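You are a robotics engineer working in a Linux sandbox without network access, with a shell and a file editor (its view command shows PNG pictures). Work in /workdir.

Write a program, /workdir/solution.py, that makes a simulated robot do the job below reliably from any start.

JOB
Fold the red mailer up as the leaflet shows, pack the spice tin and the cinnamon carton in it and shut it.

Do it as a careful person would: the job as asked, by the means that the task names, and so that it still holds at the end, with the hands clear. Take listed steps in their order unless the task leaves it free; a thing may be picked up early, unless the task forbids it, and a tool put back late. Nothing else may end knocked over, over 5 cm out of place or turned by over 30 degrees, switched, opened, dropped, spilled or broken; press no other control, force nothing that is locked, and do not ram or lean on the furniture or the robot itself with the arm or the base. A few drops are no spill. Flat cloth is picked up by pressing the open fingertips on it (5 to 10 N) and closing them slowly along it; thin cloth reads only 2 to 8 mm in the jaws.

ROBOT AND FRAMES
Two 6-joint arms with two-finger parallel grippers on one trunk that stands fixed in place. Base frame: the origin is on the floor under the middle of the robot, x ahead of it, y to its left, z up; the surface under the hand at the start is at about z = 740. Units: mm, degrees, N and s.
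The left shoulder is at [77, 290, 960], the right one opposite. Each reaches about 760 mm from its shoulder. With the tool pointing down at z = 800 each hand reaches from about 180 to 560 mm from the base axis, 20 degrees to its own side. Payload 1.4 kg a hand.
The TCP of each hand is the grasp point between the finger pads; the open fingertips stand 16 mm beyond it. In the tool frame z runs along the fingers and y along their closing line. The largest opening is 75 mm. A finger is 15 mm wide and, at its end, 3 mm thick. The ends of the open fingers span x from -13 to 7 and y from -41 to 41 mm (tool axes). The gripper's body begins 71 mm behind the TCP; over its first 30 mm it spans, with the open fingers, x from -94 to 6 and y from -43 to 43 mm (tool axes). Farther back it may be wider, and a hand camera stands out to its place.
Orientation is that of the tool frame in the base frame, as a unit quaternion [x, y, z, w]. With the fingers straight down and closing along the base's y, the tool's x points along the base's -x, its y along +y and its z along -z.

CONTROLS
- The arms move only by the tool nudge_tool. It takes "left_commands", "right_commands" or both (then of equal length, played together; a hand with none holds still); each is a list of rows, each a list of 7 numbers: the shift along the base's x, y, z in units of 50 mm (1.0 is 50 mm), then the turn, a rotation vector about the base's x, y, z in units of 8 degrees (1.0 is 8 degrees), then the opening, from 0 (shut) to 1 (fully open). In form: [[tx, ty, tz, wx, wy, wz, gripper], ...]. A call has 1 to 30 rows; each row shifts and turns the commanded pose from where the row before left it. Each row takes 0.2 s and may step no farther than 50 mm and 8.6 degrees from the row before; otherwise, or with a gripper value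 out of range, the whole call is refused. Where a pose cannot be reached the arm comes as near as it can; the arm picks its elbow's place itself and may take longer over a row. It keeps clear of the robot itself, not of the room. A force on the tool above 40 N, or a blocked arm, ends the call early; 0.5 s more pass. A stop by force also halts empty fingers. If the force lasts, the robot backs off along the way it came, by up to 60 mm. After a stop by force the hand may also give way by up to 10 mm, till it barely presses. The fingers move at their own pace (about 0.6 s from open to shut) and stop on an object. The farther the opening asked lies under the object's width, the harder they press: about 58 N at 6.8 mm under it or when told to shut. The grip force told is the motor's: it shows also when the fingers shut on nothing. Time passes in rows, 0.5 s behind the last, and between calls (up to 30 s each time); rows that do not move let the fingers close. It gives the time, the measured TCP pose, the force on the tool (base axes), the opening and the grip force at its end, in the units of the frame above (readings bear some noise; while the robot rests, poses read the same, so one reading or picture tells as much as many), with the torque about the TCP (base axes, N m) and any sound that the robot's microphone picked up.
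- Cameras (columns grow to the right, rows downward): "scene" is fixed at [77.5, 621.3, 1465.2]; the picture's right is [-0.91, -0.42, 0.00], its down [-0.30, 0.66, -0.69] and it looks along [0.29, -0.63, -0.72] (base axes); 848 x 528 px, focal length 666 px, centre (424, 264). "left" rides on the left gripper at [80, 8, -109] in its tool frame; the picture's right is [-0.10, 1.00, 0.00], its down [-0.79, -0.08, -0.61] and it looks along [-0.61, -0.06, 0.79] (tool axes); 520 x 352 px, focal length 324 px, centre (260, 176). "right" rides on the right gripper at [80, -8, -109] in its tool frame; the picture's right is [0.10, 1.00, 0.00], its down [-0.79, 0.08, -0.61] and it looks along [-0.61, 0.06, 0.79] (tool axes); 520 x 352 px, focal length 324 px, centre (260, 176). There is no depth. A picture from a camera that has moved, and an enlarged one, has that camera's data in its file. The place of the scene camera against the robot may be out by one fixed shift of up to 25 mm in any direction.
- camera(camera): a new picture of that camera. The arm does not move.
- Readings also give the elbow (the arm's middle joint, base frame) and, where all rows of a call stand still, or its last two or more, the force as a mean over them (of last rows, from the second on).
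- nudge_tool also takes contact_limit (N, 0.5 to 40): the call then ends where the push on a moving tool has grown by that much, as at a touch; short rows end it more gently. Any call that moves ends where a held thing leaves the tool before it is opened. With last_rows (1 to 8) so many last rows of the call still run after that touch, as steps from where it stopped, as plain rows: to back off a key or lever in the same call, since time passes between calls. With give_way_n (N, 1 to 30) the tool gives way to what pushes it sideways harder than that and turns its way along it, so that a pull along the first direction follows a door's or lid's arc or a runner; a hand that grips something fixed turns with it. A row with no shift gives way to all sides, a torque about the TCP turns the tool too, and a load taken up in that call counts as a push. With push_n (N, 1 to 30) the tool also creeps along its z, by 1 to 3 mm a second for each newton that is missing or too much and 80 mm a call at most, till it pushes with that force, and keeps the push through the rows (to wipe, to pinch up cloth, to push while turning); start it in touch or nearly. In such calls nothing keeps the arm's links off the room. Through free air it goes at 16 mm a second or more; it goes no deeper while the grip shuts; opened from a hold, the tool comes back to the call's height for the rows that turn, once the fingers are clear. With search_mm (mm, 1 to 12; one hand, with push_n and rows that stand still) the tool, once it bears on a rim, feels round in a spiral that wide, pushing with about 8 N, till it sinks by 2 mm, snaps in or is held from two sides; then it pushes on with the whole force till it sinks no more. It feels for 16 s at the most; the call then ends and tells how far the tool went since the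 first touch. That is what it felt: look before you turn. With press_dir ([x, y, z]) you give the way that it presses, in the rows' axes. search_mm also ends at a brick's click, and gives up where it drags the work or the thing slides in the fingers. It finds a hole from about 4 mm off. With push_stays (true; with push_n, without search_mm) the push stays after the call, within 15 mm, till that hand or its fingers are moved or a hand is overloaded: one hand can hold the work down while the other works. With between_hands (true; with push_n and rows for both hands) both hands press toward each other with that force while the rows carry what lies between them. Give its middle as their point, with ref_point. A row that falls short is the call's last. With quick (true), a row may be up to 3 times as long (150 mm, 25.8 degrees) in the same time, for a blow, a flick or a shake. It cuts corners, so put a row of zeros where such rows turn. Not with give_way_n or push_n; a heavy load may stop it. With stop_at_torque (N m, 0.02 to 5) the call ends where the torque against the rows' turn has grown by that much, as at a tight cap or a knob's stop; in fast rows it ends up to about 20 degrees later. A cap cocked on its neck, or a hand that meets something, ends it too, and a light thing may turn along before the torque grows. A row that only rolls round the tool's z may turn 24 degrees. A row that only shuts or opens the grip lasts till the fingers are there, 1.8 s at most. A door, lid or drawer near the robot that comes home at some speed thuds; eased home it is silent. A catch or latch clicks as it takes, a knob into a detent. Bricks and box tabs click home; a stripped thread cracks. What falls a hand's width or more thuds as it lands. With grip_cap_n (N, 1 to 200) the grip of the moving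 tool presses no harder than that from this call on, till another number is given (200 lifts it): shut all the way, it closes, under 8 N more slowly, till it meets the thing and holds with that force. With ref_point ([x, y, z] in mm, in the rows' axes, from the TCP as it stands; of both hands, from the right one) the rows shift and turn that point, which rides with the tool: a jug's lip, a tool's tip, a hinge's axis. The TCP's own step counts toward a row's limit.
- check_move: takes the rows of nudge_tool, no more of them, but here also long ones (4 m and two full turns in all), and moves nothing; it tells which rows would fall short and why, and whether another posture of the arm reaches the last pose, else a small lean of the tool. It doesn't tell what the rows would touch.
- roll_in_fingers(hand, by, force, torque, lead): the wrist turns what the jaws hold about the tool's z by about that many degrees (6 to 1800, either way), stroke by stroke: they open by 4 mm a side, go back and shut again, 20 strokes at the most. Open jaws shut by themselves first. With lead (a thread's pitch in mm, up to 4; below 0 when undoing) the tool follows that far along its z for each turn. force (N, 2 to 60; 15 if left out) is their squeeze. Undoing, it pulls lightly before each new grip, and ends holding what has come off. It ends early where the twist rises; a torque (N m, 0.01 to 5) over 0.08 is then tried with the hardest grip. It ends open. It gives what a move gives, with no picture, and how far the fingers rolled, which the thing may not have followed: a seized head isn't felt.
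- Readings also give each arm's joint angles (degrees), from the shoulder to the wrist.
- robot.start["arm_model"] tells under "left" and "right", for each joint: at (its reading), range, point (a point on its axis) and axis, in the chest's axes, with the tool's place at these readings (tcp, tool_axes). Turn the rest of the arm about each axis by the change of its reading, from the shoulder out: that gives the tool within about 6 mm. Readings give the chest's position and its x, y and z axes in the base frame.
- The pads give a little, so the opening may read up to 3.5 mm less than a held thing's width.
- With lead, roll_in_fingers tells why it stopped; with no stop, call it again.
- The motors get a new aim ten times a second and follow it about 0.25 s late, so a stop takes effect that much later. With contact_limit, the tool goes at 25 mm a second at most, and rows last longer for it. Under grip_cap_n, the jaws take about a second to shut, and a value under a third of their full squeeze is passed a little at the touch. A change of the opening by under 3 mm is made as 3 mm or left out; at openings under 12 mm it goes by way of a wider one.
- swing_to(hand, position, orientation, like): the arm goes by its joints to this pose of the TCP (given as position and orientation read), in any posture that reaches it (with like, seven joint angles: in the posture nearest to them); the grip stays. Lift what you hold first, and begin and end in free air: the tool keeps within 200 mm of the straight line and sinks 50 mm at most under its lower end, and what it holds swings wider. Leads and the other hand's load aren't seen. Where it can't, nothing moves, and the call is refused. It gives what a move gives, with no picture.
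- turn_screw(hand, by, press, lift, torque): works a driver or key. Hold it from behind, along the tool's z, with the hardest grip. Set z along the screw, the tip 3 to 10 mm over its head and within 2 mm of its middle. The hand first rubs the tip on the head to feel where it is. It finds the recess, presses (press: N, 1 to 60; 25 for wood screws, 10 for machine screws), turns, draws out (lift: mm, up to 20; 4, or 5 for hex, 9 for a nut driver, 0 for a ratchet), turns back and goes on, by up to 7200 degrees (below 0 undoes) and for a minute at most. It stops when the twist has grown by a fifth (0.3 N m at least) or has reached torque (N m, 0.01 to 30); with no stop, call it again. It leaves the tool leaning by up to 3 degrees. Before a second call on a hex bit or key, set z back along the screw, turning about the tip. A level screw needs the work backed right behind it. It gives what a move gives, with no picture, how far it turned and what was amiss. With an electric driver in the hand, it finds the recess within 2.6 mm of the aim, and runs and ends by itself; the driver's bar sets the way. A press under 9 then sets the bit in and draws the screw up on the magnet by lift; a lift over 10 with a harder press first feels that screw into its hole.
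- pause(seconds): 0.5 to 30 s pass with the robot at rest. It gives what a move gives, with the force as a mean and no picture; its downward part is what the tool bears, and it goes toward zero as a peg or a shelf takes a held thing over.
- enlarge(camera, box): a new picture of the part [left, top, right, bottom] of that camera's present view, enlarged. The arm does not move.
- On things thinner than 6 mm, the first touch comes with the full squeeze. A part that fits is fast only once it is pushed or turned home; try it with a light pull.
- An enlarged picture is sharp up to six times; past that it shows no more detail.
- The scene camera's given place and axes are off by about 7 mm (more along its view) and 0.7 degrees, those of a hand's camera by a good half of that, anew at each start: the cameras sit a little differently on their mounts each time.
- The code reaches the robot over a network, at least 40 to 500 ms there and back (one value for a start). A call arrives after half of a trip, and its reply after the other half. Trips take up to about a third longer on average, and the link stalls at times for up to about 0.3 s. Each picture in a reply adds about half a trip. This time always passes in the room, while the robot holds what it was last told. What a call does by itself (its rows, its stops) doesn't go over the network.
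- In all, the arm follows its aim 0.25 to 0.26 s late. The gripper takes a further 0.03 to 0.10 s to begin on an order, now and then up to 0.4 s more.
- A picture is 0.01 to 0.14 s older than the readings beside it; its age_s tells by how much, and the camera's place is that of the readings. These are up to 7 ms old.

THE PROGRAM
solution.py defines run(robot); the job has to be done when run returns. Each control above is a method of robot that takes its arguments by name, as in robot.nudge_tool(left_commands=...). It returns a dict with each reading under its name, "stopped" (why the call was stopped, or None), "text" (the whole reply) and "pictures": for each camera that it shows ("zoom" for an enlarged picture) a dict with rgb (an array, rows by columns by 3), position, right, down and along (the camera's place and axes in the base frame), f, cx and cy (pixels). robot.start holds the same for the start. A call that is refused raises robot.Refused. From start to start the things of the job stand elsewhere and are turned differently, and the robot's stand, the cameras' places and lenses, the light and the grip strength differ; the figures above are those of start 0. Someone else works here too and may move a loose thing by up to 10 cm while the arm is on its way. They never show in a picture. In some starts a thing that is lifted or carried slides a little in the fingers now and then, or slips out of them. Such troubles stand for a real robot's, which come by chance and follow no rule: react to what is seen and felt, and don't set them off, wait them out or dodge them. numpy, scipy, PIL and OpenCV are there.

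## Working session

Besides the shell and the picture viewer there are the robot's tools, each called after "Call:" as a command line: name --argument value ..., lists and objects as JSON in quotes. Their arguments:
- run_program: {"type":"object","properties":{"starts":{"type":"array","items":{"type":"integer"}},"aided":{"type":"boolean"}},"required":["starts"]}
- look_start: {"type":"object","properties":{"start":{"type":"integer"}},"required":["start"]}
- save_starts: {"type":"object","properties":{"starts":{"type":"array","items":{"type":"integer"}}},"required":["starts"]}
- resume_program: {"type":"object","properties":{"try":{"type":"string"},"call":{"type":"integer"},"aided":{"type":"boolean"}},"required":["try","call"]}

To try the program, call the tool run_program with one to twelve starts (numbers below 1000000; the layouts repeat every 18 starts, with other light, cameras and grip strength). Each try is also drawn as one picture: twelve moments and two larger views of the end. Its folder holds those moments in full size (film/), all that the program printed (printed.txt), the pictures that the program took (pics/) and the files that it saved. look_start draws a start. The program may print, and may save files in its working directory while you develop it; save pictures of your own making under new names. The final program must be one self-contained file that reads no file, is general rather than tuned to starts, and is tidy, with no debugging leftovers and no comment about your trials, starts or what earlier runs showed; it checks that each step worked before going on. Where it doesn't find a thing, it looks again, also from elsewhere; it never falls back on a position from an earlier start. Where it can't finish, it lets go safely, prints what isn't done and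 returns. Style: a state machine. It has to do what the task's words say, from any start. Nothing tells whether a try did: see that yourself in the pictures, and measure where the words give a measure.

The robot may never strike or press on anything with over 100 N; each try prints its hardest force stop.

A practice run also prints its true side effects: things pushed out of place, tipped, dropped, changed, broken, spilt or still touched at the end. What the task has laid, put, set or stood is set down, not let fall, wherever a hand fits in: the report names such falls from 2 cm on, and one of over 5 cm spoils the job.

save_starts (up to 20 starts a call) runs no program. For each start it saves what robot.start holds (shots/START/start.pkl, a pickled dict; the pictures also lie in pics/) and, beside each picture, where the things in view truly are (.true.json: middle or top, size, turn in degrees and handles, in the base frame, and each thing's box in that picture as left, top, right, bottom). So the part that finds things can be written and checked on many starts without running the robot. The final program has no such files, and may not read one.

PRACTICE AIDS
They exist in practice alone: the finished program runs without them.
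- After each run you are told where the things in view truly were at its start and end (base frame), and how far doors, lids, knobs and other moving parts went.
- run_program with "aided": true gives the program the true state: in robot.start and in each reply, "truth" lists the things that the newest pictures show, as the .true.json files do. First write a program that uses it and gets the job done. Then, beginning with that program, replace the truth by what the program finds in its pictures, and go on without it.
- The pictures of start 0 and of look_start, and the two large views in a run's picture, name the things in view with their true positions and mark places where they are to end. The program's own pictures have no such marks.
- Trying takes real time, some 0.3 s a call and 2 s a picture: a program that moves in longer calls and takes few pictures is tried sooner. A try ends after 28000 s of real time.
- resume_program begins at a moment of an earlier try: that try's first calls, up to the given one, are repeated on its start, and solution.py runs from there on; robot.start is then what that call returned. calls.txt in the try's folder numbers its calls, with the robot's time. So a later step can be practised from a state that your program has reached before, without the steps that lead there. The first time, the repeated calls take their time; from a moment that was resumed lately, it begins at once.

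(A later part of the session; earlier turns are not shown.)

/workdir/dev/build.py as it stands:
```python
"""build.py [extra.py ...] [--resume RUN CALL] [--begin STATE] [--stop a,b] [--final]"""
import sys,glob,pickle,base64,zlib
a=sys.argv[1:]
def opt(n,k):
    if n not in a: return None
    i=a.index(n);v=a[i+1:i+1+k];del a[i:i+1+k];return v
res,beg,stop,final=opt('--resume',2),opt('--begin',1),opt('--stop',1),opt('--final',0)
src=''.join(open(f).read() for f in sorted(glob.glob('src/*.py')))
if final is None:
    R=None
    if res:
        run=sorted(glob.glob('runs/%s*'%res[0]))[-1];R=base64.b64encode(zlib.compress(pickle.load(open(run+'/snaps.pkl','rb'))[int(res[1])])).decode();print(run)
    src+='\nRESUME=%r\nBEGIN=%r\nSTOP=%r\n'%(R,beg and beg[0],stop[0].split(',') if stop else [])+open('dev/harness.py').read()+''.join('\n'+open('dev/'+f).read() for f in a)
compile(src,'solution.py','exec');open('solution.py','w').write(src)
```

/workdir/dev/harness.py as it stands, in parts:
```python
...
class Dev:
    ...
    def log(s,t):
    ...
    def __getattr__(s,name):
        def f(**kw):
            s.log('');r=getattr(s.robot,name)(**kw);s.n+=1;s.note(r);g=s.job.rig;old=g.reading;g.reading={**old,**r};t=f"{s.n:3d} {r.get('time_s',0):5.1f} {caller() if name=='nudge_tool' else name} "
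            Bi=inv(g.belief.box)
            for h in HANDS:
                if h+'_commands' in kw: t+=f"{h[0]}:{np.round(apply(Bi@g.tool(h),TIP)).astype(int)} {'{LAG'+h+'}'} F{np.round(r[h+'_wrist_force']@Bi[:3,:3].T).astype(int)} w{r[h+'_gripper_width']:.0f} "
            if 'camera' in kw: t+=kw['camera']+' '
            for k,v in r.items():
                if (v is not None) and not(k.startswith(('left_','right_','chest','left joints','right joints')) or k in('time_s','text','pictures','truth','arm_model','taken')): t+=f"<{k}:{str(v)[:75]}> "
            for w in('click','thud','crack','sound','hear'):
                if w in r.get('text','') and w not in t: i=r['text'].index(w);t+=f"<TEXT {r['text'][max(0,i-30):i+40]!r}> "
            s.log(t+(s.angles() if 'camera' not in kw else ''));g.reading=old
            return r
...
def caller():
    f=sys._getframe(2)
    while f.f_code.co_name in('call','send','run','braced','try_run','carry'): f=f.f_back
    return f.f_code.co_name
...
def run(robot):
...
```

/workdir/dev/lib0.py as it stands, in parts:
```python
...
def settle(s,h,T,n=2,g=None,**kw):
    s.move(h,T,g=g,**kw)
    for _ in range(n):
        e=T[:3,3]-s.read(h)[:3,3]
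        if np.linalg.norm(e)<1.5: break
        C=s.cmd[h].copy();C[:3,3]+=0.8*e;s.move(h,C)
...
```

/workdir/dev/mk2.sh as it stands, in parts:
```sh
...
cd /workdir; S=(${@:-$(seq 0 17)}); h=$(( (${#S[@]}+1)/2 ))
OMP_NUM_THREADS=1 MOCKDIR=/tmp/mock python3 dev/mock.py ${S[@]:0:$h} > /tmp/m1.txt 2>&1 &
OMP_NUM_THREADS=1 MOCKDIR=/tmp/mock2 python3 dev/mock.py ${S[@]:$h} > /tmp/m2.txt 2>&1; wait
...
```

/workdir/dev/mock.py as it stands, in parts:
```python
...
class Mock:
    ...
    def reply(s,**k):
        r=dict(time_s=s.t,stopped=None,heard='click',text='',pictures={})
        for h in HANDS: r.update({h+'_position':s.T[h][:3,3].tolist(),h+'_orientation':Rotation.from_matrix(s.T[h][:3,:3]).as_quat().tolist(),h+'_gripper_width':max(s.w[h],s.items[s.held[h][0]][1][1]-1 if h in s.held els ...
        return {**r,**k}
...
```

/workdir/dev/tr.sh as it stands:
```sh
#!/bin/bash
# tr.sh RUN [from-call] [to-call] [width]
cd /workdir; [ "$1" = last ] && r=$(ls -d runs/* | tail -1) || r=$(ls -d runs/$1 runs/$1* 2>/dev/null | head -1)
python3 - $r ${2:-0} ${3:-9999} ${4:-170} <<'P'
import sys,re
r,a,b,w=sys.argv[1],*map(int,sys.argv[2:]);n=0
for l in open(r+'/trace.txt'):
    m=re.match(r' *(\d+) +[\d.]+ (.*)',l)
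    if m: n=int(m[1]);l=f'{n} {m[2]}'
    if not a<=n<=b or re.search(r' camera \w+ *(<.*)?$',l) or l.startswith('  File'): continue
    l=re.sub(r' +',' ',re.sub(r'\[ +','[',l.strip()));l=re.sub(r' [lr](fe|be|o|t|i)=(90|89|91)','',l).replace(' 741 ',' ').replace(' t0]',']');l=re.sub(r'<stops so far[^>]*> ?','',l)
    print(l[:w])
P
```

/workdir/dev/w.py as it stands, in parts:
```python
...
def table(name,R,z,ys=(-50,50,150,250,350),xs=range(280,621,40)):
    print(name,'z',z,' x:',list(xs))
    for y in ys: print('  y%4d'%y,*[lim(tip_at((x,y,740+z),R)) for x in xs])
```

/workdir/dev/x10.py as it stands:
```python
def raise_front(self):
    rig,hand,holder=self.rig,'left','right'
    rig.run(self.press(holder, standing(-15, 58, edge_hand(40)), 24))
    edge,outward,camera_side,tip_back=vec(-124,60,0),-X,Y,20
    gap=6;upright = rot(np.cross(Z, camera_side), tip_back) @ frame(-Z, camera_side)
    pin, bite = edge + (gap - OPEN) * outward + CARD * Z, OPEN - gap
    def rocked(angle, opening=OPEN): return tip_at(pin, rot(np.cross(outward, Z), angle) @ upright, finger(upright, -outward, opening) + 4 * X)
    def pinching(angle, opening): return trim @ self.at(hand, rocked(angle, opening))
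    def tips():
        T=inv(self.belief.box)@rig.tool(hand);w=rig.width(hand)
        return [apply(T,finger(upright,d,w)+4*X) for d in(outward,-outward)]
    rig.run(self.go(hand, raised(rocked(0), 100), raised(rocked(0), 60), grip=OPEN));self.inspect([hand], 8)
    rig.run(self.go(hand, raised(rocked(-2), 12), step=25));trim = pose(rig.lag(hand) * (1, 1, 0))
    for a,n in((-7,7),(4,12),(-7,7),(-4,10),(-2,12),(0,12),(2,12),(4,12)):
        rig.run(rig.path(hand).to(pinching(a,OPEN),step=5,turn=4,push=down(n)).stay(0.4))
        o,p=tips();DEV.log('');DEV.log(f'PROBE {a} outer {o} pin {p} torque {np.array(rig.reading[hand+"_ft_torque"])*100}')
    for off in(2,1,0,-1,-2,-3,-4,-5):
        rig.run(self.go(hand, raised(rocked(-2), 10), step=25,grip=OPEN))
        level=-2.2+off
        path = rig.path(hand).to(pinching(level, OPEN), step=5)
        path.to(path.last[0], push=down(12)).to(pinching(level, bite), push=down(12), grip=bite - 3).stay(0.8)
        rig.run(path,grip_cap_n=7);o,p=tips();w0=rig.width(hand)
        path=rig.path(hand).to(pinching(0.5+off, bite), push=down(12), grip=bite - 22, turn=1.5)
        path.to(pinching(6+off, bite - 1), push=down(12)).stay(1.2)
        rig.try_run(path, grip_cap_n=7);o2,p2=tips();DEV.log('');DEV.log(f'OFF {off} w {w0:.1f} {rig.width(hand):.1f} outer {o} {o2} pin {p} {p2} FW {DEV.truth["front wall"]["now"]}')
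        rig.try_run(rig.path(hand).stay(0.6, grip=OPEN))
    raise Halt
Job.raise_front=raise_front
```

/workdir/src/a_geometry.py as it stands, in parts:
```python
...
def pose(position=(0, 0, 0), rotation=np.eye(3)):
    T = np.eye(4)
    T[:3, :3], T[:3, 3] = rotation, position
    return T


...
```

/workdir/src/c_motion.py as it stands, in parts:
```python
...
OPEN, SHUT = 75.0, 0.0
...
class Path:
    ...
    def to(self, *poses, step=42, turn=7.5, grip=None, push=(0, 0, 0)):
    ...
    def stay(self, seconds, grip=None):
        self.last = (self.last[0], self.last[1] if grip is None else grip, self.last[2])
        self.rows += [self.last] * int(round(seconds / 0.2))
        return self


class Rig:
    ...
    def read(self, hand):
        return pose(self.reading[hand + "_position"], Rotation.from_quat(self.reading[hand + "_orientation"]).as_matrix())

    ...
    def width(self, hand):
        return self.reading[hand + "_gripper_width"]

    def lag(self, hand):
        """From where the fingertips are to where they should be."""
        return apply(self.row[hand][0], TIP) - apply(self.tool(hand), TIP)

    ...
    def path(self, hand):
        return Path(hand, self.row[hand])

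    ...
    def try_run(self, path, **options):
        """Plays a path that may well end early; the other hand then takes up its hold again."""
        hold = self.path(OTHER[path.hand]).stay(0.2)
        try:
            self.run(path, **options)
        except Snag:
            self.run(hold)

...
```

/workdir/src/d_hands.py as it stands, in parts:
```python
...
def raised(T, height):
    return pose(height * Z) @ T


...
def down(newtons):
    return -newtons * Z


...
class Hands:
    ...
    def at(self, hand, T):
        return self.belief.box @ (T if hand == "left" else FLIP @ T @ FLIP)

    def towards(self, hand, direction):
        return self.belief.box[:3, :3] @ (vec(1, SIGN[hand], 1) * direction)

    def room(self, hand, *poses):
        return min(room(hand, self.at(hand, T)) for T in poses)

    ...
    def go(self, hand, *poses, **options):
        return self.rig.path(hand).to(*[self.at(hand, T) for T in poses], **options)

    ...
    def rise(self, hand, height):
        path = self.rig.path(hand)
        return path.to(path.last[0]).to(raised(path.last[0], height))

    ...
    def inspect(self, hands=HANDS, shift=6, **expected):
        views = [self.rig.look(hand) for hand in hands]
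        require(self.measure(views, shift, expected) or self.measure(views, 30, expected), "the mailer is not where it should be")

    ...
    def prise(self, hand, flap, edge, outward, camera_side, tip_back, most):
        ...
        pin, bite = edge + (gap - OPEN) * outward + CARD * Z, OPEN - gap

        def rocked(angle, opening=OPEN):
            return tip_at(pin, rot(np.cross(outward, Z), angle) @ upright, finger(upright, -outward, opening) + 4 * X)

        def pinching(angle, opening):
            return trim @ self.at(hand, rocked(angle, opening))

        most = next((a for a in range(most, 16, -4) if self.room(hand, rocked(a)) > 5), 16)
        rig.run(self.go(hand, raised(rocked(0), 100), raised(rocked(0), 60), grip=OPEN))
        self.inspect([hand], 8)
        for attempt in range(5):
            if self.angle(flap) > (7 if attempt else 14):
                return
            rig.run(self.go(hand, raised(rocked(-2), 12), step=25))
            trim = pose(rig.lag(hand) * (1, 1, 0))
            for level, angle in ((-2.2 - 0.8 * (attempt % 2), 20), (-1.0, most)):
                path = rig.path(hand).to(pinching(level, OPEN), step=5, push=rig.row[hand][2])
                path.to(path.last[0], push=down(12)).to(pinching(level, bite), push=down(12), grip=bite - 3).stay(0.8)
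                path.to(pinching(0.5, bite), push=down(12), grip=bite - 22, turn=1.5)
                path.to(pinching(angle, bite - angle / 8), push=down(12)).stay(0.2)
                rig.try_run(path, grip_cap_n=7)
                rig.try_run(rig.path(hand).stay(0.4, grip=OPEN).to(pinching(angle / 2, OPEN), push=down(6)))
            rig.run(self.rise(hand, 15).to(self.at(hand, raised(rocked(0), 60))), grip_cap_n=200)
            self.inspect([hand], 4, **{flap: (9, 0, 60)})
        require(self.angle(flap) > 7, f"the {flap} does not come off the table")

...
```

Call:
resume_program --try "066_start3" --call 87 --aided true

```text
start 3: the program ran to its end; ended at 268 s after 44 calls; force stops 0; side effects: parcel is still touched; parcel front is still touched; picture: runs/067_start3/film.png
truly, at the start (base frame, mm): red mailer middle [373.0, 64.0, 741.0], turned -92.0 degrees; spice tin middle [556.0, 281.0, 750.0], turned -125.0 degrees; red mailer inside top [377.0, 64.0, 743.0], turned -92.0 degrees; cinnamon carton middle [507.0, -249.0, 750.0], turned 164.0 degrees; red mailer left wall top middle [381.0, 231.0, 741.0], turned to 0.0 degrees (shut 90.0, open 0.0); red mailer left outer wall middle [379.0, 195.0, 741.0], turned to -0.0 degrees (shut 90.0, open 0.0); red mailer left inner wall middle [382.0, 266.0, 741.0], turned to 0.0 degrees (shut 90.0, open 0.0); red mailer left front ear middle [289.0, 189.0, 741.0], turned to -0.0 degrees (shut 90.0, open 0.0); red mailer left back ear middle [469.0, 181.0, 741.0], turned to 0.0 degrees (shut 90.0, open 0.0); red mailer right front ear middle [278.0, -53.0, 741.0], turned to -0.0 degrees (shut 90.0, open 0.0); red mailer front wall middle [282.0, 68.0, 741.0], turned to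 0.0 degrees (shut 90.0, open 0.0); red mailer right wall top middle [366.0, -103.0, 741.0], turned to 0.0 degrees (shut 90.0, open 0.0); red mailer right outer wall middle [368.0, -67.0, 741.0], turned to -0.0 degrees (shut 90.0, open 0.0); red mailer right inner wall middle [365.0, -138.0, 741.0], turned to 0.0 degrees (shut 90.0, open 0.0); red mailer back wall middle [465.0, 60.0, 741.0], turned to -0.0 degrees (shut 90.0, open 0.0); red mailer left lid wing middle [560.0, 167.0, 741.0], turned to 0.0 degrees (shut 90.0, open 0.0)
truly, at the end (base frame, mm): red mailer middle [410.0, 4.0, 741.0], turned -88.0 degrees; red mailer inside top [414.0, 4.0, 743.0], turned -88.0 degrees; cinnamon carton middle [499.0, -331.0, 750.0], turned 165.0 degrees; red mailer left front ear middle [316.0, 122.0, 742.0], turned to 0.3 degrees (shut 90.0, open 0.0); red mailer front wall middle [319.0, 1.0, 741.0], turned to 0.0 degrees (shut 90.0, open 0.0); red mailer right outer wall middle [413.0, -127.0, 742.0], turned to 0.1 degrees (shut 90.0, open 0.0); red mailer right front ear middle [323.0, -120.0, 742.0], turned to 1.1 degrees (shut 90.0, open 0.0); red mailer back wall middle [476.0, 5.0, 773.0], turned to 76.8 degrees (shut 90.0, open 0.0); red mailer right back ear middle [486.0, -115.0, 770.0], turned to -15.6 degrees (shut 90.0, open 0.0); red mailer right wall top middle [414.0, -163.0, 742.0], turned to -0.4 degrees (shut 90.0, open 0.0); red mailer left outer wall middle [406.0, 135.0, 742.0], turned to 0.2 degrees (shut 90.0, open 0.0); red mailer right inner wall middle [415.0, -198.0, 742.0], turned to 0.4 degrees (shut 90.0, open 0.0); red mailer right lid wing middle [499.0, -105.0, 861.0], turned to 1.1 degrees (shut 90.0, open 0.0); red mailer left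 wall top middle [405.0, 170.0, 742.0], turned to 0.0 degrees (shut 90.0, open 0.0); red mailer lid middle [496.0, 6.0, 861.0], turned to 0.7 degrees (shut 90.0, open 0.0); red mailer left inner wall middle [404.0, 206.0, 742.0], turned to 0.1 degrees (shut 90.0, open 0.0)
truly, parts that move: red mailer left wall top turns from 90 (shut) to 0 (open) degrees: 0 at the start, 0 to 0.1 on the way, 0 at the end; red mailer left outer wall turns from 90 (shut) to 0 (open) degrees: -0 at the start, -0.1 to 0.3 on the way, 0.2 at the end; red mailer left inner wall turns from 90 (shut) to 0 (open) degrees: 0 at the start, 0 to 0.1 on the way, 0.1 at the end; red mailer left front ear turns from 90 (shut) to 0 (open) degrees: -0 at the start, -0 to 0.3 on the way, 0.3 at the end; red mailer left back ear turns from 90 (shut) to 0 (open) degrees: 0 at the start, -31.5 to 0.3 on the way, -10.9 at the end; red mailer right front ear turns from 90 (shut) to 0 (open) degrees: -0 at the start, -0 to 1.4 on the way, 1.1 at the end; red mailer front wall turns from 90 (shut) to 0 (open) degrees: 0 at the start, 0 to 8.3 on the way, 0 at the end; red mailer right wall top turns from 90 (shut) to 0 (open) degrees: 0 at the start, -0.6 to 0 on the way, -0.4 at the end
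again {'prise_wing': 2}
```

```bash
cd /workdir; dev/tr.sh last 0 999 200 | grep "^PROBE\|^OFF\|fit"
```

```text
fit 0.99/101 [409.8 -0.1 1.2] b=78 lbe=-8 rbe=-16
PROBE -7 outer [-135.9 65.8 -0.2] pin [-61.1 66.8 6. ] torque [6. 83. -13.]
PROBE 4 outer [-133.4 67.5 8.3] pin [-59.1 68.1 2.2] torque [5. -63. 10.]
PROBE -7 outer [-135.2 66.1 0.3] pin [-60.5 67.1 6.8] torque [1. 65. -11.]
PROBE -4 outer [-135.4 66.2 -0.1] pin [-60.4 67.1 2.3] torque [1. 47. -5.]
PROBE -2 outer [-134.1 67.3 0.1] pin [-59.5 68.3 1.5] torque [2. -57. 9.]
PROBE 0 outer [-133.8 67.6 2.5] pin [-59.2 68.4 1.9] torque [1. -66. 11.]
PROBE 2 outer [-133.6 67.8 5.1] pin [-59.1 68.7 1.9] torque [11. -59. 10.]
PROBE 4 outer [-133.1 68. 7.8] pin [-58.8 68.7 2.1] torque [3. -60. 6.]
OFF 2 w 67.0 46.2 outer [-122.6 59.8 1.1] [-103.6 59. 7.3] pin [-55.6 59.4 1.7] [-57.7 58.5 2.1] FW 0.0
OFF 1 w 66.6 66.5 outer [-122.5 62.1 0.1] [-121.3 62.1 9.7] pin [-55.9 62.3 1.7] [-55.2 62.3 2.3] FW 8.3
OFF 0 w 67.5 64.6 outer [-125.1 62.3 -0.2] [-121.4 62.4 8.6] pin [-57.6 62.6 1.8] [-57.1 62.5 2.2] FW 6.5
OFF -1 w 66.3 61.2 outer [-126. 61. -0.4] [-121.5 61.4 8.1] pin [-59.8 61.6 1.8] [-60.6 61.8 2.3] FW 7.3
OFF -2 w 66.1 59.0 outer [-128. 60.5 -0.5] [-121.7 61.6 6.7] pin [-61.9 61.2 2.1] [-62.9 61.5 2.3] FW 5.1
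OFF -3 w 66.1 48.3 outer [-128.1 61. -0.3] [-114.8 62.1 5.1] pin [-62.2 61.8 3.5] [-66.6 62.2 2.2] FW 0.0
OFF -4 w 65.5 46.9 outer [-129.4 62.3 -0.5] [-115.2 62.7 4.2] pin [-64.1 63.1 3.8] [-68.3 63. 1.9] FW 0.0
OFF -5 w 65.3 46.1 outer [-131.2 63. -0.4] [-117.7 63.7 3.6] pin [-66.1 63.6 4.5] [-71.6 63.9 1.8] FW 0.0
```

```bash
cd /workdir; python3 - <<'E'
p='src/d_hands.py';s=open(p).read()
old=s[s.index("        most = next((a for a in range(most, 16, -4)"):s.index("            rig.run(self.rise(hand, 15).to(self.at(hand, raised(rocked(0), 60))), grip_cap_n=200)")]
new='''        def settle(angle):
            """Rocks the hand from this angle until the pinning finger takes the load from the one on the table."""
            for angle in np.arange(angle, angle + 8):
                rig.run(rig.path(hand).to(pinching(angle, OPEN), step=5, push=down(12)).stay(0.2))
                if np.cross(self.towards(hand, outward), Z) @ rig.reading[hand + "_ft_torque"] < -0.1:
                    break
            return angle

        most = next((a for a in range(most, 16, -4) if self.room(hand, rocked(a)) > 5), 16)
        rig.run(self.go(hand, raised(rocked(0), 100), raised(rocked(0), 60), grip=OPEN))
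        self.inspect([hand], 8)
        for attempt in range(5):
            if self.angle(flap) > (7 if attempt else 14):
                return
            rig.run(self.go(hand, raised(rocked(-6), 14), step=25))
            trim = pose(rig.lag(hand) * (1, 1, 0))
            rig.run(rig.path(hand).to(raised(pinching(-6, OPEN), 3), step=5))
            level = settle(-6 - 0.5 * attempt)
            for start, angle in ((level, 20), (level + 0.5, most)):
                rig.try_run(rig.path(hand).to(pinching(start, OPEN), push=down(12)).to(pinching(start, bite), push=down(12), grip=bite - 3)
                            .stay(0.6).stay(1.0, grip=bite - 22), grip_cap_n=7)
                rig.try_run(rig.path(hand).to(pinching(start + 4, bite), push=down(12), turn=2)
                            .to(pinching(angle, bite - angle / 8), push=down(12)).stay(0.2))
                rig.try_run(rig.path(hand).stay(0.4, grip=OPEN).to(pinching(angle / 2, OPEN), push=down(6)))
'''
s=s.replace(old,new)
open(p,'w').write(s)
p='dev/harness.py';s=open(p).read()
s=s.replace('''w{r[h+'_gripper_width']:.0f} "''','''w{r[h+'_gripper_width']:.0f} "+(f"T{np.round(100*np.array(r[h+'_ft_torque'])@Bi[:3,:3].T).astype(int)} " if caller()=='settle' else '')''')
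open(p,'w').write(s)
p='dev/mock.py';s=open(p).read()
s=s.replace("h+'_wrist_force':[0,0,0],","h+'_wrist_force':[0,0,0],h+'_ft_torque':[0,0,0],")
open(p,'w').write(s)
E
python3 dev/build.py --resume 066_start3 87 --stop right_ears
```

```text
runs/066_start3
```

Call:
resume_program --try "066_start3" --call 87 --aided true

```text
start 3: the program ran to its end; ended at 321 s after 61 calls; force stops 0; side effects: parcel front is still touched; picture: runs/068_start3/film.png
truly, at the start (base frame, mm): red mailer middle [373.0, 64.0, 741.0], turned -92.0 degrees; spice tin middle [556.0, 281.0, 750.0], turned -125.0 degrees; red mailer inside top [377.0, 64.0, 743.0], turned -92.0 degrees; cinnamon carton middle [507.0, -249.0, 750.0], turned 164.0 degrees; red mailer left wall top middle [381.0, 231.0, 741.0], turned to 0.0 degrees (shut 90.0, open 0.0); red mailer left outer wall middle [379.0, 195.0, 741.0], turned to -0.0 degrees (shut 90.0, open 0.0); red mailer left inner wall middle [382.0, 266.0, 741.0], turned to 0.0 degrees (shut 90.0, open 0.0); red mailer left front ear middle [289.0, 189.0, 741.0], turned to -0.0 degrees (shut 90.0, open 0.0); red mailer left back ear middle [469.0, 181.0, 741.0], turned to 0.0 degrees (shut 90.0, open 0.0); red mailer right front ear middle [278.0, -53.0, 741.0], turned to -0.0 degrees (shut 90.0, open 0.0); red mailer front wall middle [282.0, 68.0, 741.0], turned to 0.0 degrees (shut 90.0, open 0.0); red mailer right wall top middle [366.0, -103.0, 741.0], turned to 0.0 degrees (shut 90.0, open 0.0); red mailer right outer wall middle [368.0, -67.0, 741.0], turned to -0.0 degrees (shut 90.0, open 0.0); red mailer right inner wall middle [365.0, -138.0, 741.0], turned to 0.0 degrees (shut 90.0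, open 0.0); red mailer back wall middle [465.0, 60.0, 741.0], turned to -0.0 degrees (shut 90.0, open 0.0); red mailer left lid wing middle [560.0, 167.0, 741.0], turned to 0.0 degrees (shut 90.0, open 0.0)
truly, at the end (base frame, mm): red mailer middle [387.0, 3.0, 742.0], turned -90.0 degrees; red mailer inside top [391.0, 3.0, 743.0], turned -90.0 degrees; cinnamon carton middle [499.0, -331.0, 750.0], turned 165.0 degrees; red mailer left front ear middle [324.0, 124.0, 772.0], turned to 0.1 degrees (shut 90.0, open 0.0); red mailer front wall middle [325.0, 3.0, 774.0], turned to 84.2 degrees (shut 90.0, open 0.0); red mailer left outer wall middle [386.0, 134.0, 742.0], turned to 0.5 degrees (shut 90.0, open 0.0); red mailer left wall top middle [386.0, 170.0, 742.0], turned to 0.0 degrees (shut 90.0, open 0.0); red mailer right lid wing middle [474.0, -108.0, 861.0], turned to 1.0 degrees (shut 90.0, open 0.0); red mailer left back ear middle [457.0, 124.0, 771.0], turned to -11.1 degrees (shut 90.0, open 0.0); red mailer back wall middle [453.0, 3.0, 773.0], turned to 76.9 degrees (shut 90.0, open 0.0); red mailer left inner wall middle [386.0, 205.0, 742.0], turned to 0.1 degrees (shut 90.0, open 0.0); red mailer left lid wing middle [472.0, 115.0, 862.0], turned to 1.2 degrees (shut 90.0, open 0.0); red mailer right inner wall middle [388.0, -199.0, 742.0], turned to 0.4 degrees (shut 90.0, open 0.0); red mailer right back ear middle [461.0, -117.0, 770.0], turned to -15.5 degrees (shut 90.0, open 0.0); red mailer right wall top middle [388.0, -164.0, 742.0], turned to -0.4 degrees (shut 90.0, open 0.0); red mailer lid middle [473.0, 3.0, 861.0], turned to 0.4 degrees (shut 90.0, open 0.0)
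truly, parts that move: red mailer left wall top turns from 90 (shut) to 0 (open) degrees: 0 at the start, 0 to 0.1 on the way, 0 at the end; red mailer left outer wall turns from 90 (shut) to 0 (open) degrees: -0 at the start, -0 to 0.5 on the way, 0.5 at the end; red mailer left inner wall turns from 90 (shut) to 0 (open) degrees: 0 at the start, 0 to 0.1 on the way, 0.1 at the end; red mailer left front ear turns from 90 (shut) to 0 (open) degrees: -0 at the start, -0 to 0.2 on the way, 0.1 at the end; red mailer left back ear turns from 90 (shut) to 0 (open) degrees: 0 at the start, -11.1 to 0 on the way, -11.1 at the end; red mailer right front ear turns from 90 (shut) to 0 (open) degrees: -0 at the start, -0 to 1.3 on the way, 1.1 at the end; red mailer front wall turns from 90 (shut) to 0 (open) degrees: 0 at the start, 0 to 103.8 on the way, 84.2 at the end; red mailer right wall top turns from 90 (shut) to 0 (open) degrees: 0 at the start, -0.4 to 0 on the way, -0.4 at the end
again {'prise_wing': 2}
```

```bash
cd /workdir; dev/tr.sh last 0 999 130 | head -40
```

```text
--- raise_front @87
88 scoop_front r:[-20 -59 -2] lag[5 4 7] F[0 -2 23] w0 [410 3 1] BW=77 carton[499 -331 750 165 0] LBE=-11 RBE=-16 tin[557 281 750 
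89 prise l:[-96 58 62] lag[3 -2 3] F[-3 4 0] w75 [410 3 1]
fit 1.00/99 [409.8 -0.3 1.2] b=78 lbe=-8 rbe=-16
91 prise l:[-93 57 14] lag[0 -1 0] F[1 0 1] w75 [410 3 1]
92 prise l:[-93 56 6] lag[1 -1 -2] F[0 2 6] w75 [410 3 1]
93 settle l:[-94 58 4] lag[2 -2 -4] F[0 3 20] w75 T[6 68 -7] [410 3 1]
94 settle l:[-94 57 4] lag[2 -2 -3] F[-1 4 17] w75 T[3 53 -13] [410 3 1]
95 settle l:[-93 58 3] lag[1 -2 -2] F[1 1 15] w75 T[6 56 -2] [410 3 1]
96 settle l:[-93 58 2] lag[1 -2 0] F[-1 3 15] w75 T[0 48 -3] [410 3 1]
97 settle l:[-93 58 2] lag[1 -3 1] F[-2 3 14] w75 T[0 3 5] [410 3 1]
98 settle l:[-92 59 2] lag[0 -4 2] F[-4 2 14] w75 T[-4 -52 12] [410 3 1]
99 prise l:[-89 59 2] lag[0 -4 2] F[-4 2 14] w67 [410 3 1]
100 prise l:[-79 58 12] lag[-6 -3 3] F[1 0 10] w49 [410 3 1]
101 prise l:[-94 58 11] lag[2 -2 -1] F[2 0 7] w74 [410 3 1]
102 prise l:[-91 59 3] lag[2 -4 1] F[-3 2 13] w62 [410 3 1]
103 prise l:[-79 57 15] lag[-4 -2 5] F[-5 2 11] w47 [410 3 1]
104 prise l:[-95 57 14] lag[4 -1 -1] F[3 -2 6] w75 [410 3 1]
105 prise l:[-91 58 63] lag[-1 -2 1] F[5 -4 -1] w75 [410 3 1]
fit 1.00/95 [409.7 -0.3 1. ] b=78 lbe=-8 rbe=-16
107 prise l:[-92 58 14] lag[-1 -2 1] F[0 1 2] w75 [410 3 1]
108 prise l:[-94 57 6] lag[1 -3 -2] F[1 3 7] w75 [410 3 1]
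109 settle l:[-95 58 5] lag[2 -4 -5] F[1 2 22] w75 T[3 78 -16] [410 3 1]
110 settle l:[-95 58 4] lag[1 -4 -4] F[-1 3 19] w75 T[0 60 -10] [410 3 1]
111 settle l:[-95 58 4] lag[2 -4 -2] F[-1 2 16] w75 T[1 50 -2] [410 3 1]
112 settle l:[-95 58 3] lag[2 -4 -1] F[0 2 13] w75 T[6 50 -3] [410 3 1]
113 settle l:[-94 58 3] lag[1 -4 0] F[0 2 15] w75 T[-2 46 -8] [410 3 1]
114 settle l:[-94 59 2] lag[1 -4 1] F[-2 2 14] w75 T[2 0 9] [410 3 1]
115 settle l:[-93 59 2] lag[0 -5 2] F[-4 2 13] w75 T[-1 -52 11] [410 3 1]
116 prise l:[-89 60 2] lag[-1 -5 2] F[-4 2 14] w67 [410 3 1]
117 prise l:[-79 59 12] lag[-7 -5 4] F[-3 1 11] w48 [410 3 1]
118 prise l:[-94 57 11] lag[1 -3 -1] F[3 -1 6] w75 [410 3 1]
119 prise l:[-91 59 3] lag[1 -5 1] F[-2 1 13] w64 [410 4 1]
120 prise l:[-80 58 15] lag[-4 -4 4] F[0 0 10] w49 [410 4 1]
121 prise l:[-95 58 14] lag[4 -4 -1] F[2 -1 5] w74 [410 4 1]
122 prise l:[-92 57 63] lag[-1 -1 1] F[3 -2 0] w75 [410 4 1]
fit 1.00/98 [409.7 -0.1 1. ] f=2 b=77 lbe=-8 rbe=-16
124 prise l:[-94 59 13] lag[1 -3 1] F[2 -1 0] w75 [410 4 1]
125 prise l:[-96 59 5] lag[4 -5 -2] F[-3 6 8] w75 [410 4 1]
126 settle l:[-96 60 4] lag[5 -7 -4] F[0 4 23] w74 T[7 91 -21] [410 4 1]
```

```bash
cd /workdir; dev/tr.sh last 127 999 100 | grep "prise\|fit" | grep -v "w7[45]" | head; python3 - <<'E'
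s=open('dev/x10.py').read()
a=s.index("    for a,n in((-7,7)");b=s.index("    raise Halt")
s=s[:a]+'''    for cap,n in((7,12),(7,20),(10,14),(10,20),(14,22),(18,26)):
        rig.run(self.go(hand, raised(rocked(-2), 10), step=25,grip=OPEN))
        level=-2
        rig.run(rig.path(hand).to(pinching(level, OPEN), step=5).to(pinching(level,OPEN), push=down(n)).to(pinching(level, bite), push=down(n), grip=bite - 3).stay(0.6).stay(1.0,grip=bite-22),grip_cap_n=cap)
        t=f'CAP {cap} {n}: '
        for a in(level,6,11,15,19):
            rig.try_run(rig.path(hand).to(pinching(a,bite-max(a,0)/8),push=down(n),turn=3));o,p=tips()
            t+=f'| {a}: w{rig.width(hand):.1f} f{rig.reading["left_finger_force"]:.1f} pin{p[0]:.0f} oz{o[2]:.1f} FW{DEV.truth["front wall"]["now"]:.0f} '
            if rig.width(hand)<55: break
        DEV.log('');DEV.log(t)
        rig.try_run(rig.path(hand).stay(0.6, grip=OPEN))
'''+s[b:]
open('dev/x10.py','w').write(s)
E
python3 dev/build.py x10.py --resume 066_start3 87
```

```text
132 prise l:[-91 61 2] lag[3 -8 1] F[-1 1 16] w64 [410 4 1]
133 prise l:[-81 60 11] lag[-4 -7 4] F[-2 3 11] w46 [410 4 2] FW=2
135 prise l:[-92 56 3] lag[4 -2 1] F[-3 2 13] w60 [410 4 2]
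136 prise l:[-84 55 19] lag[2 -2 0] F[-4 1 12] w60 [410 4 2] FW=32
fit 0.99/95 [409.6 0.1 1.1] f=11 b=77 lbe=-8 rbe=-16
fit 0.79/97 [387.2 -1.6 -0.2] f=86 b=77 lbe=-8 rbe=-16
runs/066_start3
```

Call:
resume_program --try "066_start3" --call 87 --aided true

```text
start 3: the program ran to its end; ended at 416 s after 104 calls; force stops 1, the hardest at 40 N; side effects: parcel is still touched; parcel front is still touched; picture: runs/069_start3/film.png
truly, at the start (base frame, mm): red mailer middle [373.0, 64.0, 741.0], turned -92.0 degrees; spice tin middle [556.0, 281.0, 750.0], turned -125.0 degrees; red mailer inside top [377.0, 64.0, 743.0], turned -92.0 degrees; cinnamon carton middle [507.0, -249.0, 750.0], turned 164.0 degrees; red mailer left wall top middle [381.0, 231.0, 741.0], turned to 0.0 degrees (shut 90.0, open 0.0); red mailer left outer wall middle [379.0, 195.0, 741.0], turned to -0.0 degrees (shut 90.0, open 0.0); red mailer left inner wall middle [382.0, 266.0, 741.0], turned to 0.0 degrees (shut 90.0, open 0.0); red mailer left front ear middle [289.0, 189.0, 741.0], turned to -0.0 degrees (shut 90.0, open 0.0); red mailer left back ear middle [469.0, 181.0, 741.0], turned to 0.0 degrees (shut 90.0, open 0.0); red mailer right front ear middle [278.0, -53.0, 741.0], turned to -0.0 degrees (shut 90.0, open 0.0); red mailer front wall middle [282.0, 68.0, 741.0], turned to 0.0 degrees (shut 90.0, open 0.0); red mailer right wall top middle [366.0, -103.0, 741.0], turned to 0.0 degrees (shut 90.0, open 0.0); red mailer right outer wall middle [368.0, -67.0, 741.0], turned to -0.0 degrees (shut 90.0, open 0.0); red mailer right inner wall middle [365.0, -138.0, 741.0], turned to 0.0 degrees (shut 90.0, open 0.0); red mailer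 back wall middle [465.0, 60.0, 741.0], turned to -0.0 degrees (shut 90.0, open 0.0); red mailer left lid wing middle [560.0, 167.0, 741.0], turned to 0.0 degrees (shut 90.0, open 0.0)
truly, at the end (base frame, mm): red mailer middle [418.0, 4.0, 741.0], turned -88.0 degrees; red mailer inside top [422.0, 4.0, 743.0], turned -88.0 degrees; cinnamon carton middle [499.0, -331.0, 750.0], turned 165.0 degrees; red mailer front wall middle [327.0, 1.0, 749.0], turned to 13.9 degrees (shut 90.0, open 0.0); red mailer right outer wall middle [422.0, -127.0, 742.0], turned to 0.3 degrees (shut 90.0, open 0.0); red mailer left front ear middle [325.0, 122.0, 749.0], turned to 0.1 degrees (shut 90.0, open 0.0); red mailer right front ear middle [332.0, -120.0, 749.0], turned to 0.9 degrees (shut 90.0, open 0.0); red mailer right wall top middle [423.0, -163.0, 742.0], turned to -0.4 degrees (shut 90.0, open 0.0); red mailer right back ear middle [494.0, -114.0, 770.0], turned to -15.4 degrees (shut 90.0, open 0.0); red mailer back wall middle [484.0, 6.0, 773.0], turned to 76.7 degrees (shut 90.0, open 0.0); red mailer left outer wall middle [414.0, 135.0, 742.0], turned to 0.3 degrees (shut 90.0, open 0.0); red mailer right inner wall middle [424.0, -198.0, 742.0], turned to 0.2 degrees (shut 90.0, open 0.0); red mailer right lid wing middle [508.0, -105.0, 861.0], turned to 0.9 degrees (shut 90.0, open 0.0); red mailer lid middle [504.0, 6.0, 861.0], turned to 0.5 degrees (shut 90.0, open 0.0); red mailer left back ear middle [485.0, 127.0, 771.0], turned to -11.3 degrees (shut 90.0, open 0.0); red mailer left inner wall middle [411.0, 206.0, 742.0], turned to -0.0 degrees (shut 90.0, open 0.0)
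truly, parts that move: red mailer left wall top turns from 90 (shut) to 0 (open) degrees: 0 at the start, 0 to 0.1 on the way, -0 at the end; red mailer left outer wall turns from 90 (shut) to 0 (open) degrees: -0 at the start, -0 to 0.4 on the way, 0.3 at the end; red mailer left inner wall turns from 90 (shut) to 0 (open) degrees: 0 at the start, 0 to 0.1 on the way, -0 at the end; red mailer left front ear turns from 90 (shut) to 0 (open) degrees: -0 at the start, -0 to 0.2 on the way, 0.1 at the end; red mailer left back ear turns from 90 (shut) to 0 (open) degrees: 0 at the start, -11.3 to 0 on the way, -11.3 at the end; red mailer right front ear turns from 90 (shut) to 0 (open) degrees: -0 at the start, -0 to 1.3 on the way, 0.9 at the end; red mailer front wall turns from 90 (shut) to 0 (open) degrees: 0 at the start, 0 to 34.8 on the way, 13.9 at the end; red mailer right wall top turns from 90 (shut) to 0 (open) degrees: 0 at the start, -0.4 to 0 on the way, -0.4 at the end
@131 Could not raise the front wall: a move ended early: stopped in row 15 (left hand): the force on the tool passed its limit at 40 N (the readings are fr
again {'prise_wing': 2, 'raise_front': 2}
```

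```bash
cd /workdir; dev/tr.sh last 0 999 260 | grep "^CAP"
```

```text
CAP 7 12: | -2: w64.9 f4.3 pin-57 oz-0.3 FW0 | 6: w61.7 f5.0 pin-60 oz9.1 FW8 | 11: w48.3 f0.1 pin-60 oz11.4 FW0
CAP 7 20: | -2: w66.5 f6.4 pin-57 oz-0.8 FW0 | 6: w66.1 f4.6 pin-56 oz7.5 FW7 | 11: w63.9 f11.0 pin-57 oz13.3 FW13 | 15: w63.6 f8.8 pin-57 oz18.1 FW17 | 19: w63.4 f7.2 pin-56 oz22.3 FW21
CAP 10 14: | -2: w61.9 f8.8 pin-60 oz-0.1 FW4 | 6: w61.9 f8.7 pin-59 oz8.4 FW12 | 11: w61.9 f8.2 pin-59 oz14.1 FW17 | 15: w61.9 f8.2 pin-58 oz18.2 FW21 | 19: w61.7 f8.1 pin-58 oz22.4 FW25
CAP 10 20: | -2: w63.1 f9.9 pin-60 oz-0.8 FW6 | 6: w62.7 f8.4 pin-59 oz7.7 FW13 | 11: w62.7 f7.6 pin-58 oz13.5 FW19 | 15: w62.6 f6.9 pin-57 oz17.5 FW22 | 19: w62.4 f6.6 pin-57 oz22.0 FW27
CAP 14 22: | -2: w64.1 f9.1 pin-58 oz-0.9 FW7 | 6: w63.1 f11.9 pin-58 oz7.5 FW15 | 11: w62.7 f11.2 pin-58 oz12.9 FW20 | 15: w62.7 f10.5 pin-57 oz17.5 FW24 | 19: w62.6 f8.9 pin-56 oz21.8 FW29
CAP 7 12: | -2: w64.8 f6.3 pin-57 oz-0.5 FW9 | 6: w64.4 f4.6 pin-56 oz8.2 FW16 | 11: w61.5 f7.6 pin-58 oz14.1 FW22 | 15: w61.5 f7.0 pin-57 oz18.5 FW26 | 19: w61.5 f6.6 pin-57 oz22.7 FW30
CAP 7 20: | -2: w64.9 f5.2 pin-57 oz-1.1 FW10 | 6: w62.2 f21.0 pin-58 oz7.7 FW18 | 11: w62.1 f5.9 pin-58 oz12.8 FW22 | 15: w62.1 f5.2 pin-57 oz17.8 FW27 | 19: w61.9 f5.0 pin-57 oz21.7 FW31
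CAP 10 14: | -2: w64.1 f6.0 pin-57 oz-0.5 FW11 | 6: w62.1 f12.6 pin-57 oz8.2 FW19 | 11: w62.1 f11.6 pin-57 oz13.8 FW24 | 15: w61.9 f10.3 pin-57 oz18.0 FW28 | 19: w61.5 f8.8 pin-56 oz22.5 FW32
CAP 10 20: | -2: w63.2 f10.6 pin-58 oz-1.3 FW12 | 6: w62.9 f9.0 pin-57 oz7.2 FW19 | 11: w62.7 f7.4 pin-56 oz13.3 FW25 | 15: w62.6 f6.7 pin-56 oz17.4 FW29 | 19: w60.7 f13.4 pin-57 oz21.8 FW33
CAP 14 22: | -2: w62.2 f14.4 pin-60 oz-2.1 FW12 | 6: w61.9 f12.4 pin-58 oz6.8 FW19 | 11: w61.9 f11.8 pin-57 oz12.9 FW25 | 15: w61.5 f10.4 pin-57 oz16.7 FW29 | 19: w61.4 f9.9 pin-56 oz21.6 FW33
CAP 18 26: | -2: w62.1 f14.5 pin-62 oz-5.3 FW13 | 6: w61.7 f15.2 pin-60 oz3.6 FW21 | 11: w61.5 f14.4 pin-58 oz10.1 FW26 | 15: w61.2 f16.6 pin-57 oz16.3 FW30 | 19: w60.9 f14.6 pin-56 oz20.5 FW35
```

```bash
cd /workdir; ls; wc -l src/*.py; cat src/a_geometry.py
```

```text
dev
pics
runs
shots
solution.py
src
start0
  177 src/a_geometry.py
  294 src/b_vision.py
   61 src/b_wares.py
  177 src/c_motion.py
  425 src/d_hands.py
  599 src/e_job.py
 1733 total
import copy
import re

import cv2
import numpy as np
from scipy.optimize import least_squares
from scipy.spatial.transform import Rotation

# ---------------------------------------------------------------- geometry (mm, degrees)

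X, Y, Z = np.eye(3)
TABLE = 740.0
HANDS = ("left", "right")
SIGN = {"left": 1, "right": -1}
OTHER = {"left": "right", "right": "left"}


def vec(*values):
    return np.array(values, float)


def unit(v):
    return np.asarray(v, float) / np.linalg.norm(v)


def sin(degrees):
    return np.sin(np.radians(degrees))


def cos(degrees):
    return np.cos(np.radians(degrees))


def rot(axis, degrees):
    return cv2.Rodrigues(np.asarray(axis, float) * np.radians(degrees))[0]


def turn_between(a, b):
    """Rotation vector, in degrees, that turns pose a into pose b."""
    return Rotation.from_matrix(b[:3, :3] @ a[:3, :3].T).as_rotvec(degrees=True)


def pose(position=(0, 0, 0), rotation=np.eye(3)):
    T = np.eye(4)
    T[:3, :3], T[:3, 3] = rotation, position
    return T


def inv(T):
    return pose(-T[:3, 3] @ T[:3, :3], T[:3, :3].T)


def apply(T, points):
    return np.asarray(points, float) @ T[:3, :3].T + T[:3, 3]


def about(point, axis, degrees):
    R = rot(axis, degrees)
    return pose(point - R @ point, R)


def twist(six):
    return pose(six[:3], rot(six[3:], 1.0))


def frame(z, x):
    z = unit(z)
    x = unit(x - z * np.dot(x, z))
    return np.column_stack([x, np.cross(z, x), z])


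def blend(a, b, share):
    return pose(a[:3, 3] + share * (b[:3, 3] - a[:3, 3]), rot(turn_between(a, b), share) @ a[:3, :3])


DOWN = frame(-Z, -X)

# ---------------------------------------------------------------- the arms

JOINT_LOW = vec(-148, -88, 2, -88, 2, -118)
JOINT_HIGH = vec(173, 118, 175, 88, 178, 118)
UPPER_ARM, FOREARM, WRIST_LINK = 264.0, 252.24, 73.9


def arm_posture(hand, T):
    """For a tool pose: the room left to the nearest limit, and a point on and the axis of each joint."""
    mirror = vec(1, SIGN[hand], 1)
    x, z = T[:3, 0] * mirror, T[:3, 2] * mirror
    base = vec(60, 300, 960)
    wrist = T[:3, 3] * mirror - 166.5 * z - 44 * x
    out = unit((wrist - base) * vec(1, 1, 0))
    across = vec(-out[1], out[0], 0)
    link = unit(z - (z @ across) * across)
    normal = np.cross(link, across)
    shoulder, fore_end = base + 20 * out, wrist - WRIST_LINK * link
    r, h = (fore_end - shoulder) @ out, (fore_end - shoulder)[2]
    bend = np.arccos(np.clip((r * r + h * h - UPPER_ARM ** 2 - FOREARM ** 2) / (2 * UPPER_ARM * FOREARM), -1, 1))
    lift = np.arctan2(r, h) - np.arctan2(FOREARM * np.sin(bend), UPPER_ARM + FOREARM * np.cos(bend))
    elbow = shoulder + UPPER_ARM * (np.sin(lift) * out + np.cos(lift) * Z)
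    pitch = np.arctan2(link @ out, link[2]) % (2 * np.pi)
    bend += np.radians(13.76)
    angles = np.degrees([-np.arctan2(out[1], out[0]), lift, bend, pitch - lift - bend,
                         np.arccos(-z @ across), np.arctan2(np.cross(normal, x) @ z, -normal @ x)])
    spare = min((angles - JOINT_LOW).min(), (JOINT_HIGH - angles).min(), (505 - np.hypot(r, h)) / 2)
    points = np.array([base, shoulder, elbow, fore_end, wrist, wrist]) * mirror
    axes = np.array([-Z, across, across, across, normal, -z]) * mirror * SIGN[hand]
    return spare, points, axes, angles


HULL = np.array([(x, side * y, z) for side in (1, -1)
                 for x, y, z in ((110, 20, -103), (110, 20, -131), (-94, 43, -54), (-94, 43, -101),
                                 (6, 43, -71), (-74, 25, -195), (-14, 25, -195))])
TRUNK_FRONT, TRUNK_TOP = 158.0, 884.0


def room(hand, T):
    """How far a tool pose keeps from the arm's limits (degrees) and from the trunk's plate (2 mm to a degree)."""
    hull = apply(T, HULL)
    return min(arm_posture(hand, T)[0], np.maximum(hull[:, 0] - TRUNK_FRONT, hull[:, 2] - TRUNK_TOP).min() / 2)


# ---------------------------------------------------------------- the mailer
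# Its frame lies on the table under the middle of the floor: u toward the lid, v to the left.

CARD = 2.8
HALF_DEPTH, HALF_WIDTH, HEIGHT, LID = 59.0, 98.3, 65.0, 114.5


def mirrored(half):
    return half + [(u, -v) for u, v in half[::-1] if v]


def blank_panels():
    """name: (parent, a point of its crease, its direction away from the crease, its outline), all when flat."""
    panels = {
        "floor": (None, (0, 0), (0, 0), mirrored([(59, 98.3), (-59, 98.3)])),
        "front": ("floor", (-59, 0), (-1, 0), mirrored([(-59, 95.5), (-124, 95.5), (-124, 10), (-117, 7), (-114, 0)])),
        "back": ("floor", (59, 0), (1, 0), mirrored([(124, 95.5), (59, 95.5)])),
        "lid": ("back", (124, 0), (1, 0), mirrored([(238.5, 87.8), (124, 87.8)])),
        "tuck": ("lid", (238.5, 0), (1, 0),
                 mirrored([(296.5, 59), (294.7, 68.2), (289.5, 76), (281.7, 81.2), (272.5, 83), (238.5, 83)])),
    }
    ear = [(121.3, 95), (119.3, 125.5), (106, 150.2), (65.3, 150.2), (62, 146.7), (62, 95)]
    wing = [(231.3, 87), (211.8, 143.3), (174.5, 143.3), (160, 134.5), (148.7, 124.8), (138.5, 114.5),
            (131, 105), (127.5, 96), (127.5, 87)]
    for side, s in SIGN.items():
        for name, parent, v, outline in (
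                ("front ear", "front", 95, [(-u, v) for u, v in ear]),
                ("back ear", "back", 95, ear),
                ("wing", "lid", 87, wing),
                ("outer", "floor", 98.3, [(60.2, 98.3), (60.2, 163.4), (-60.2, 163.4), (-60.2, 98.3)]),
                ("top", side + " outer", 163.4, [(56, 163.4), (56, 170.2), (-56, 170.2), (-56, 163.4)]),
                ("inner", side + " top", 170.2, [(56, 170.2), (52.7, 233.3), (-52.7, 233.3), (-56, 170.2)])):
            panels[f"{side} {name}"] = (parent, (0, s * v), (0, s), [(a, s * b) for a, b in outline])
    return {name: (parent, vec(*crease, CARD / 2), vec(*away, 0), np.array(outline, float))
            for name, (parent, crease, away, outline) in panels.items()}


PANELS = blank_panels()
CREASES = [name for name in PANELS if name != "floor"]
CREASE_AXIS = {name: np.cross(PANELS[name][2], Z) for name in CREASES}


def panel_poses(angles):
    """Where each panel's flat coordinates lie in the mailer's frame when it is folded by these angles."""
    poses = {"floor": np.eye(4)}
    for name in CREASES:
        parent, crease = PANELS[name][:2]
        poses[name] = poses[parent] @ about(crease, CREASE_AXIS[name], angles.get(name, 0.0))
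    return poses


def slab(outline, low, high):
    return np.array([[(u, v, z) for u, v in outline] for z in (low, high)], float)


SLABS = {name: slab(panel[3], 0, CARD) for name, panel in PANELS.items()}
```

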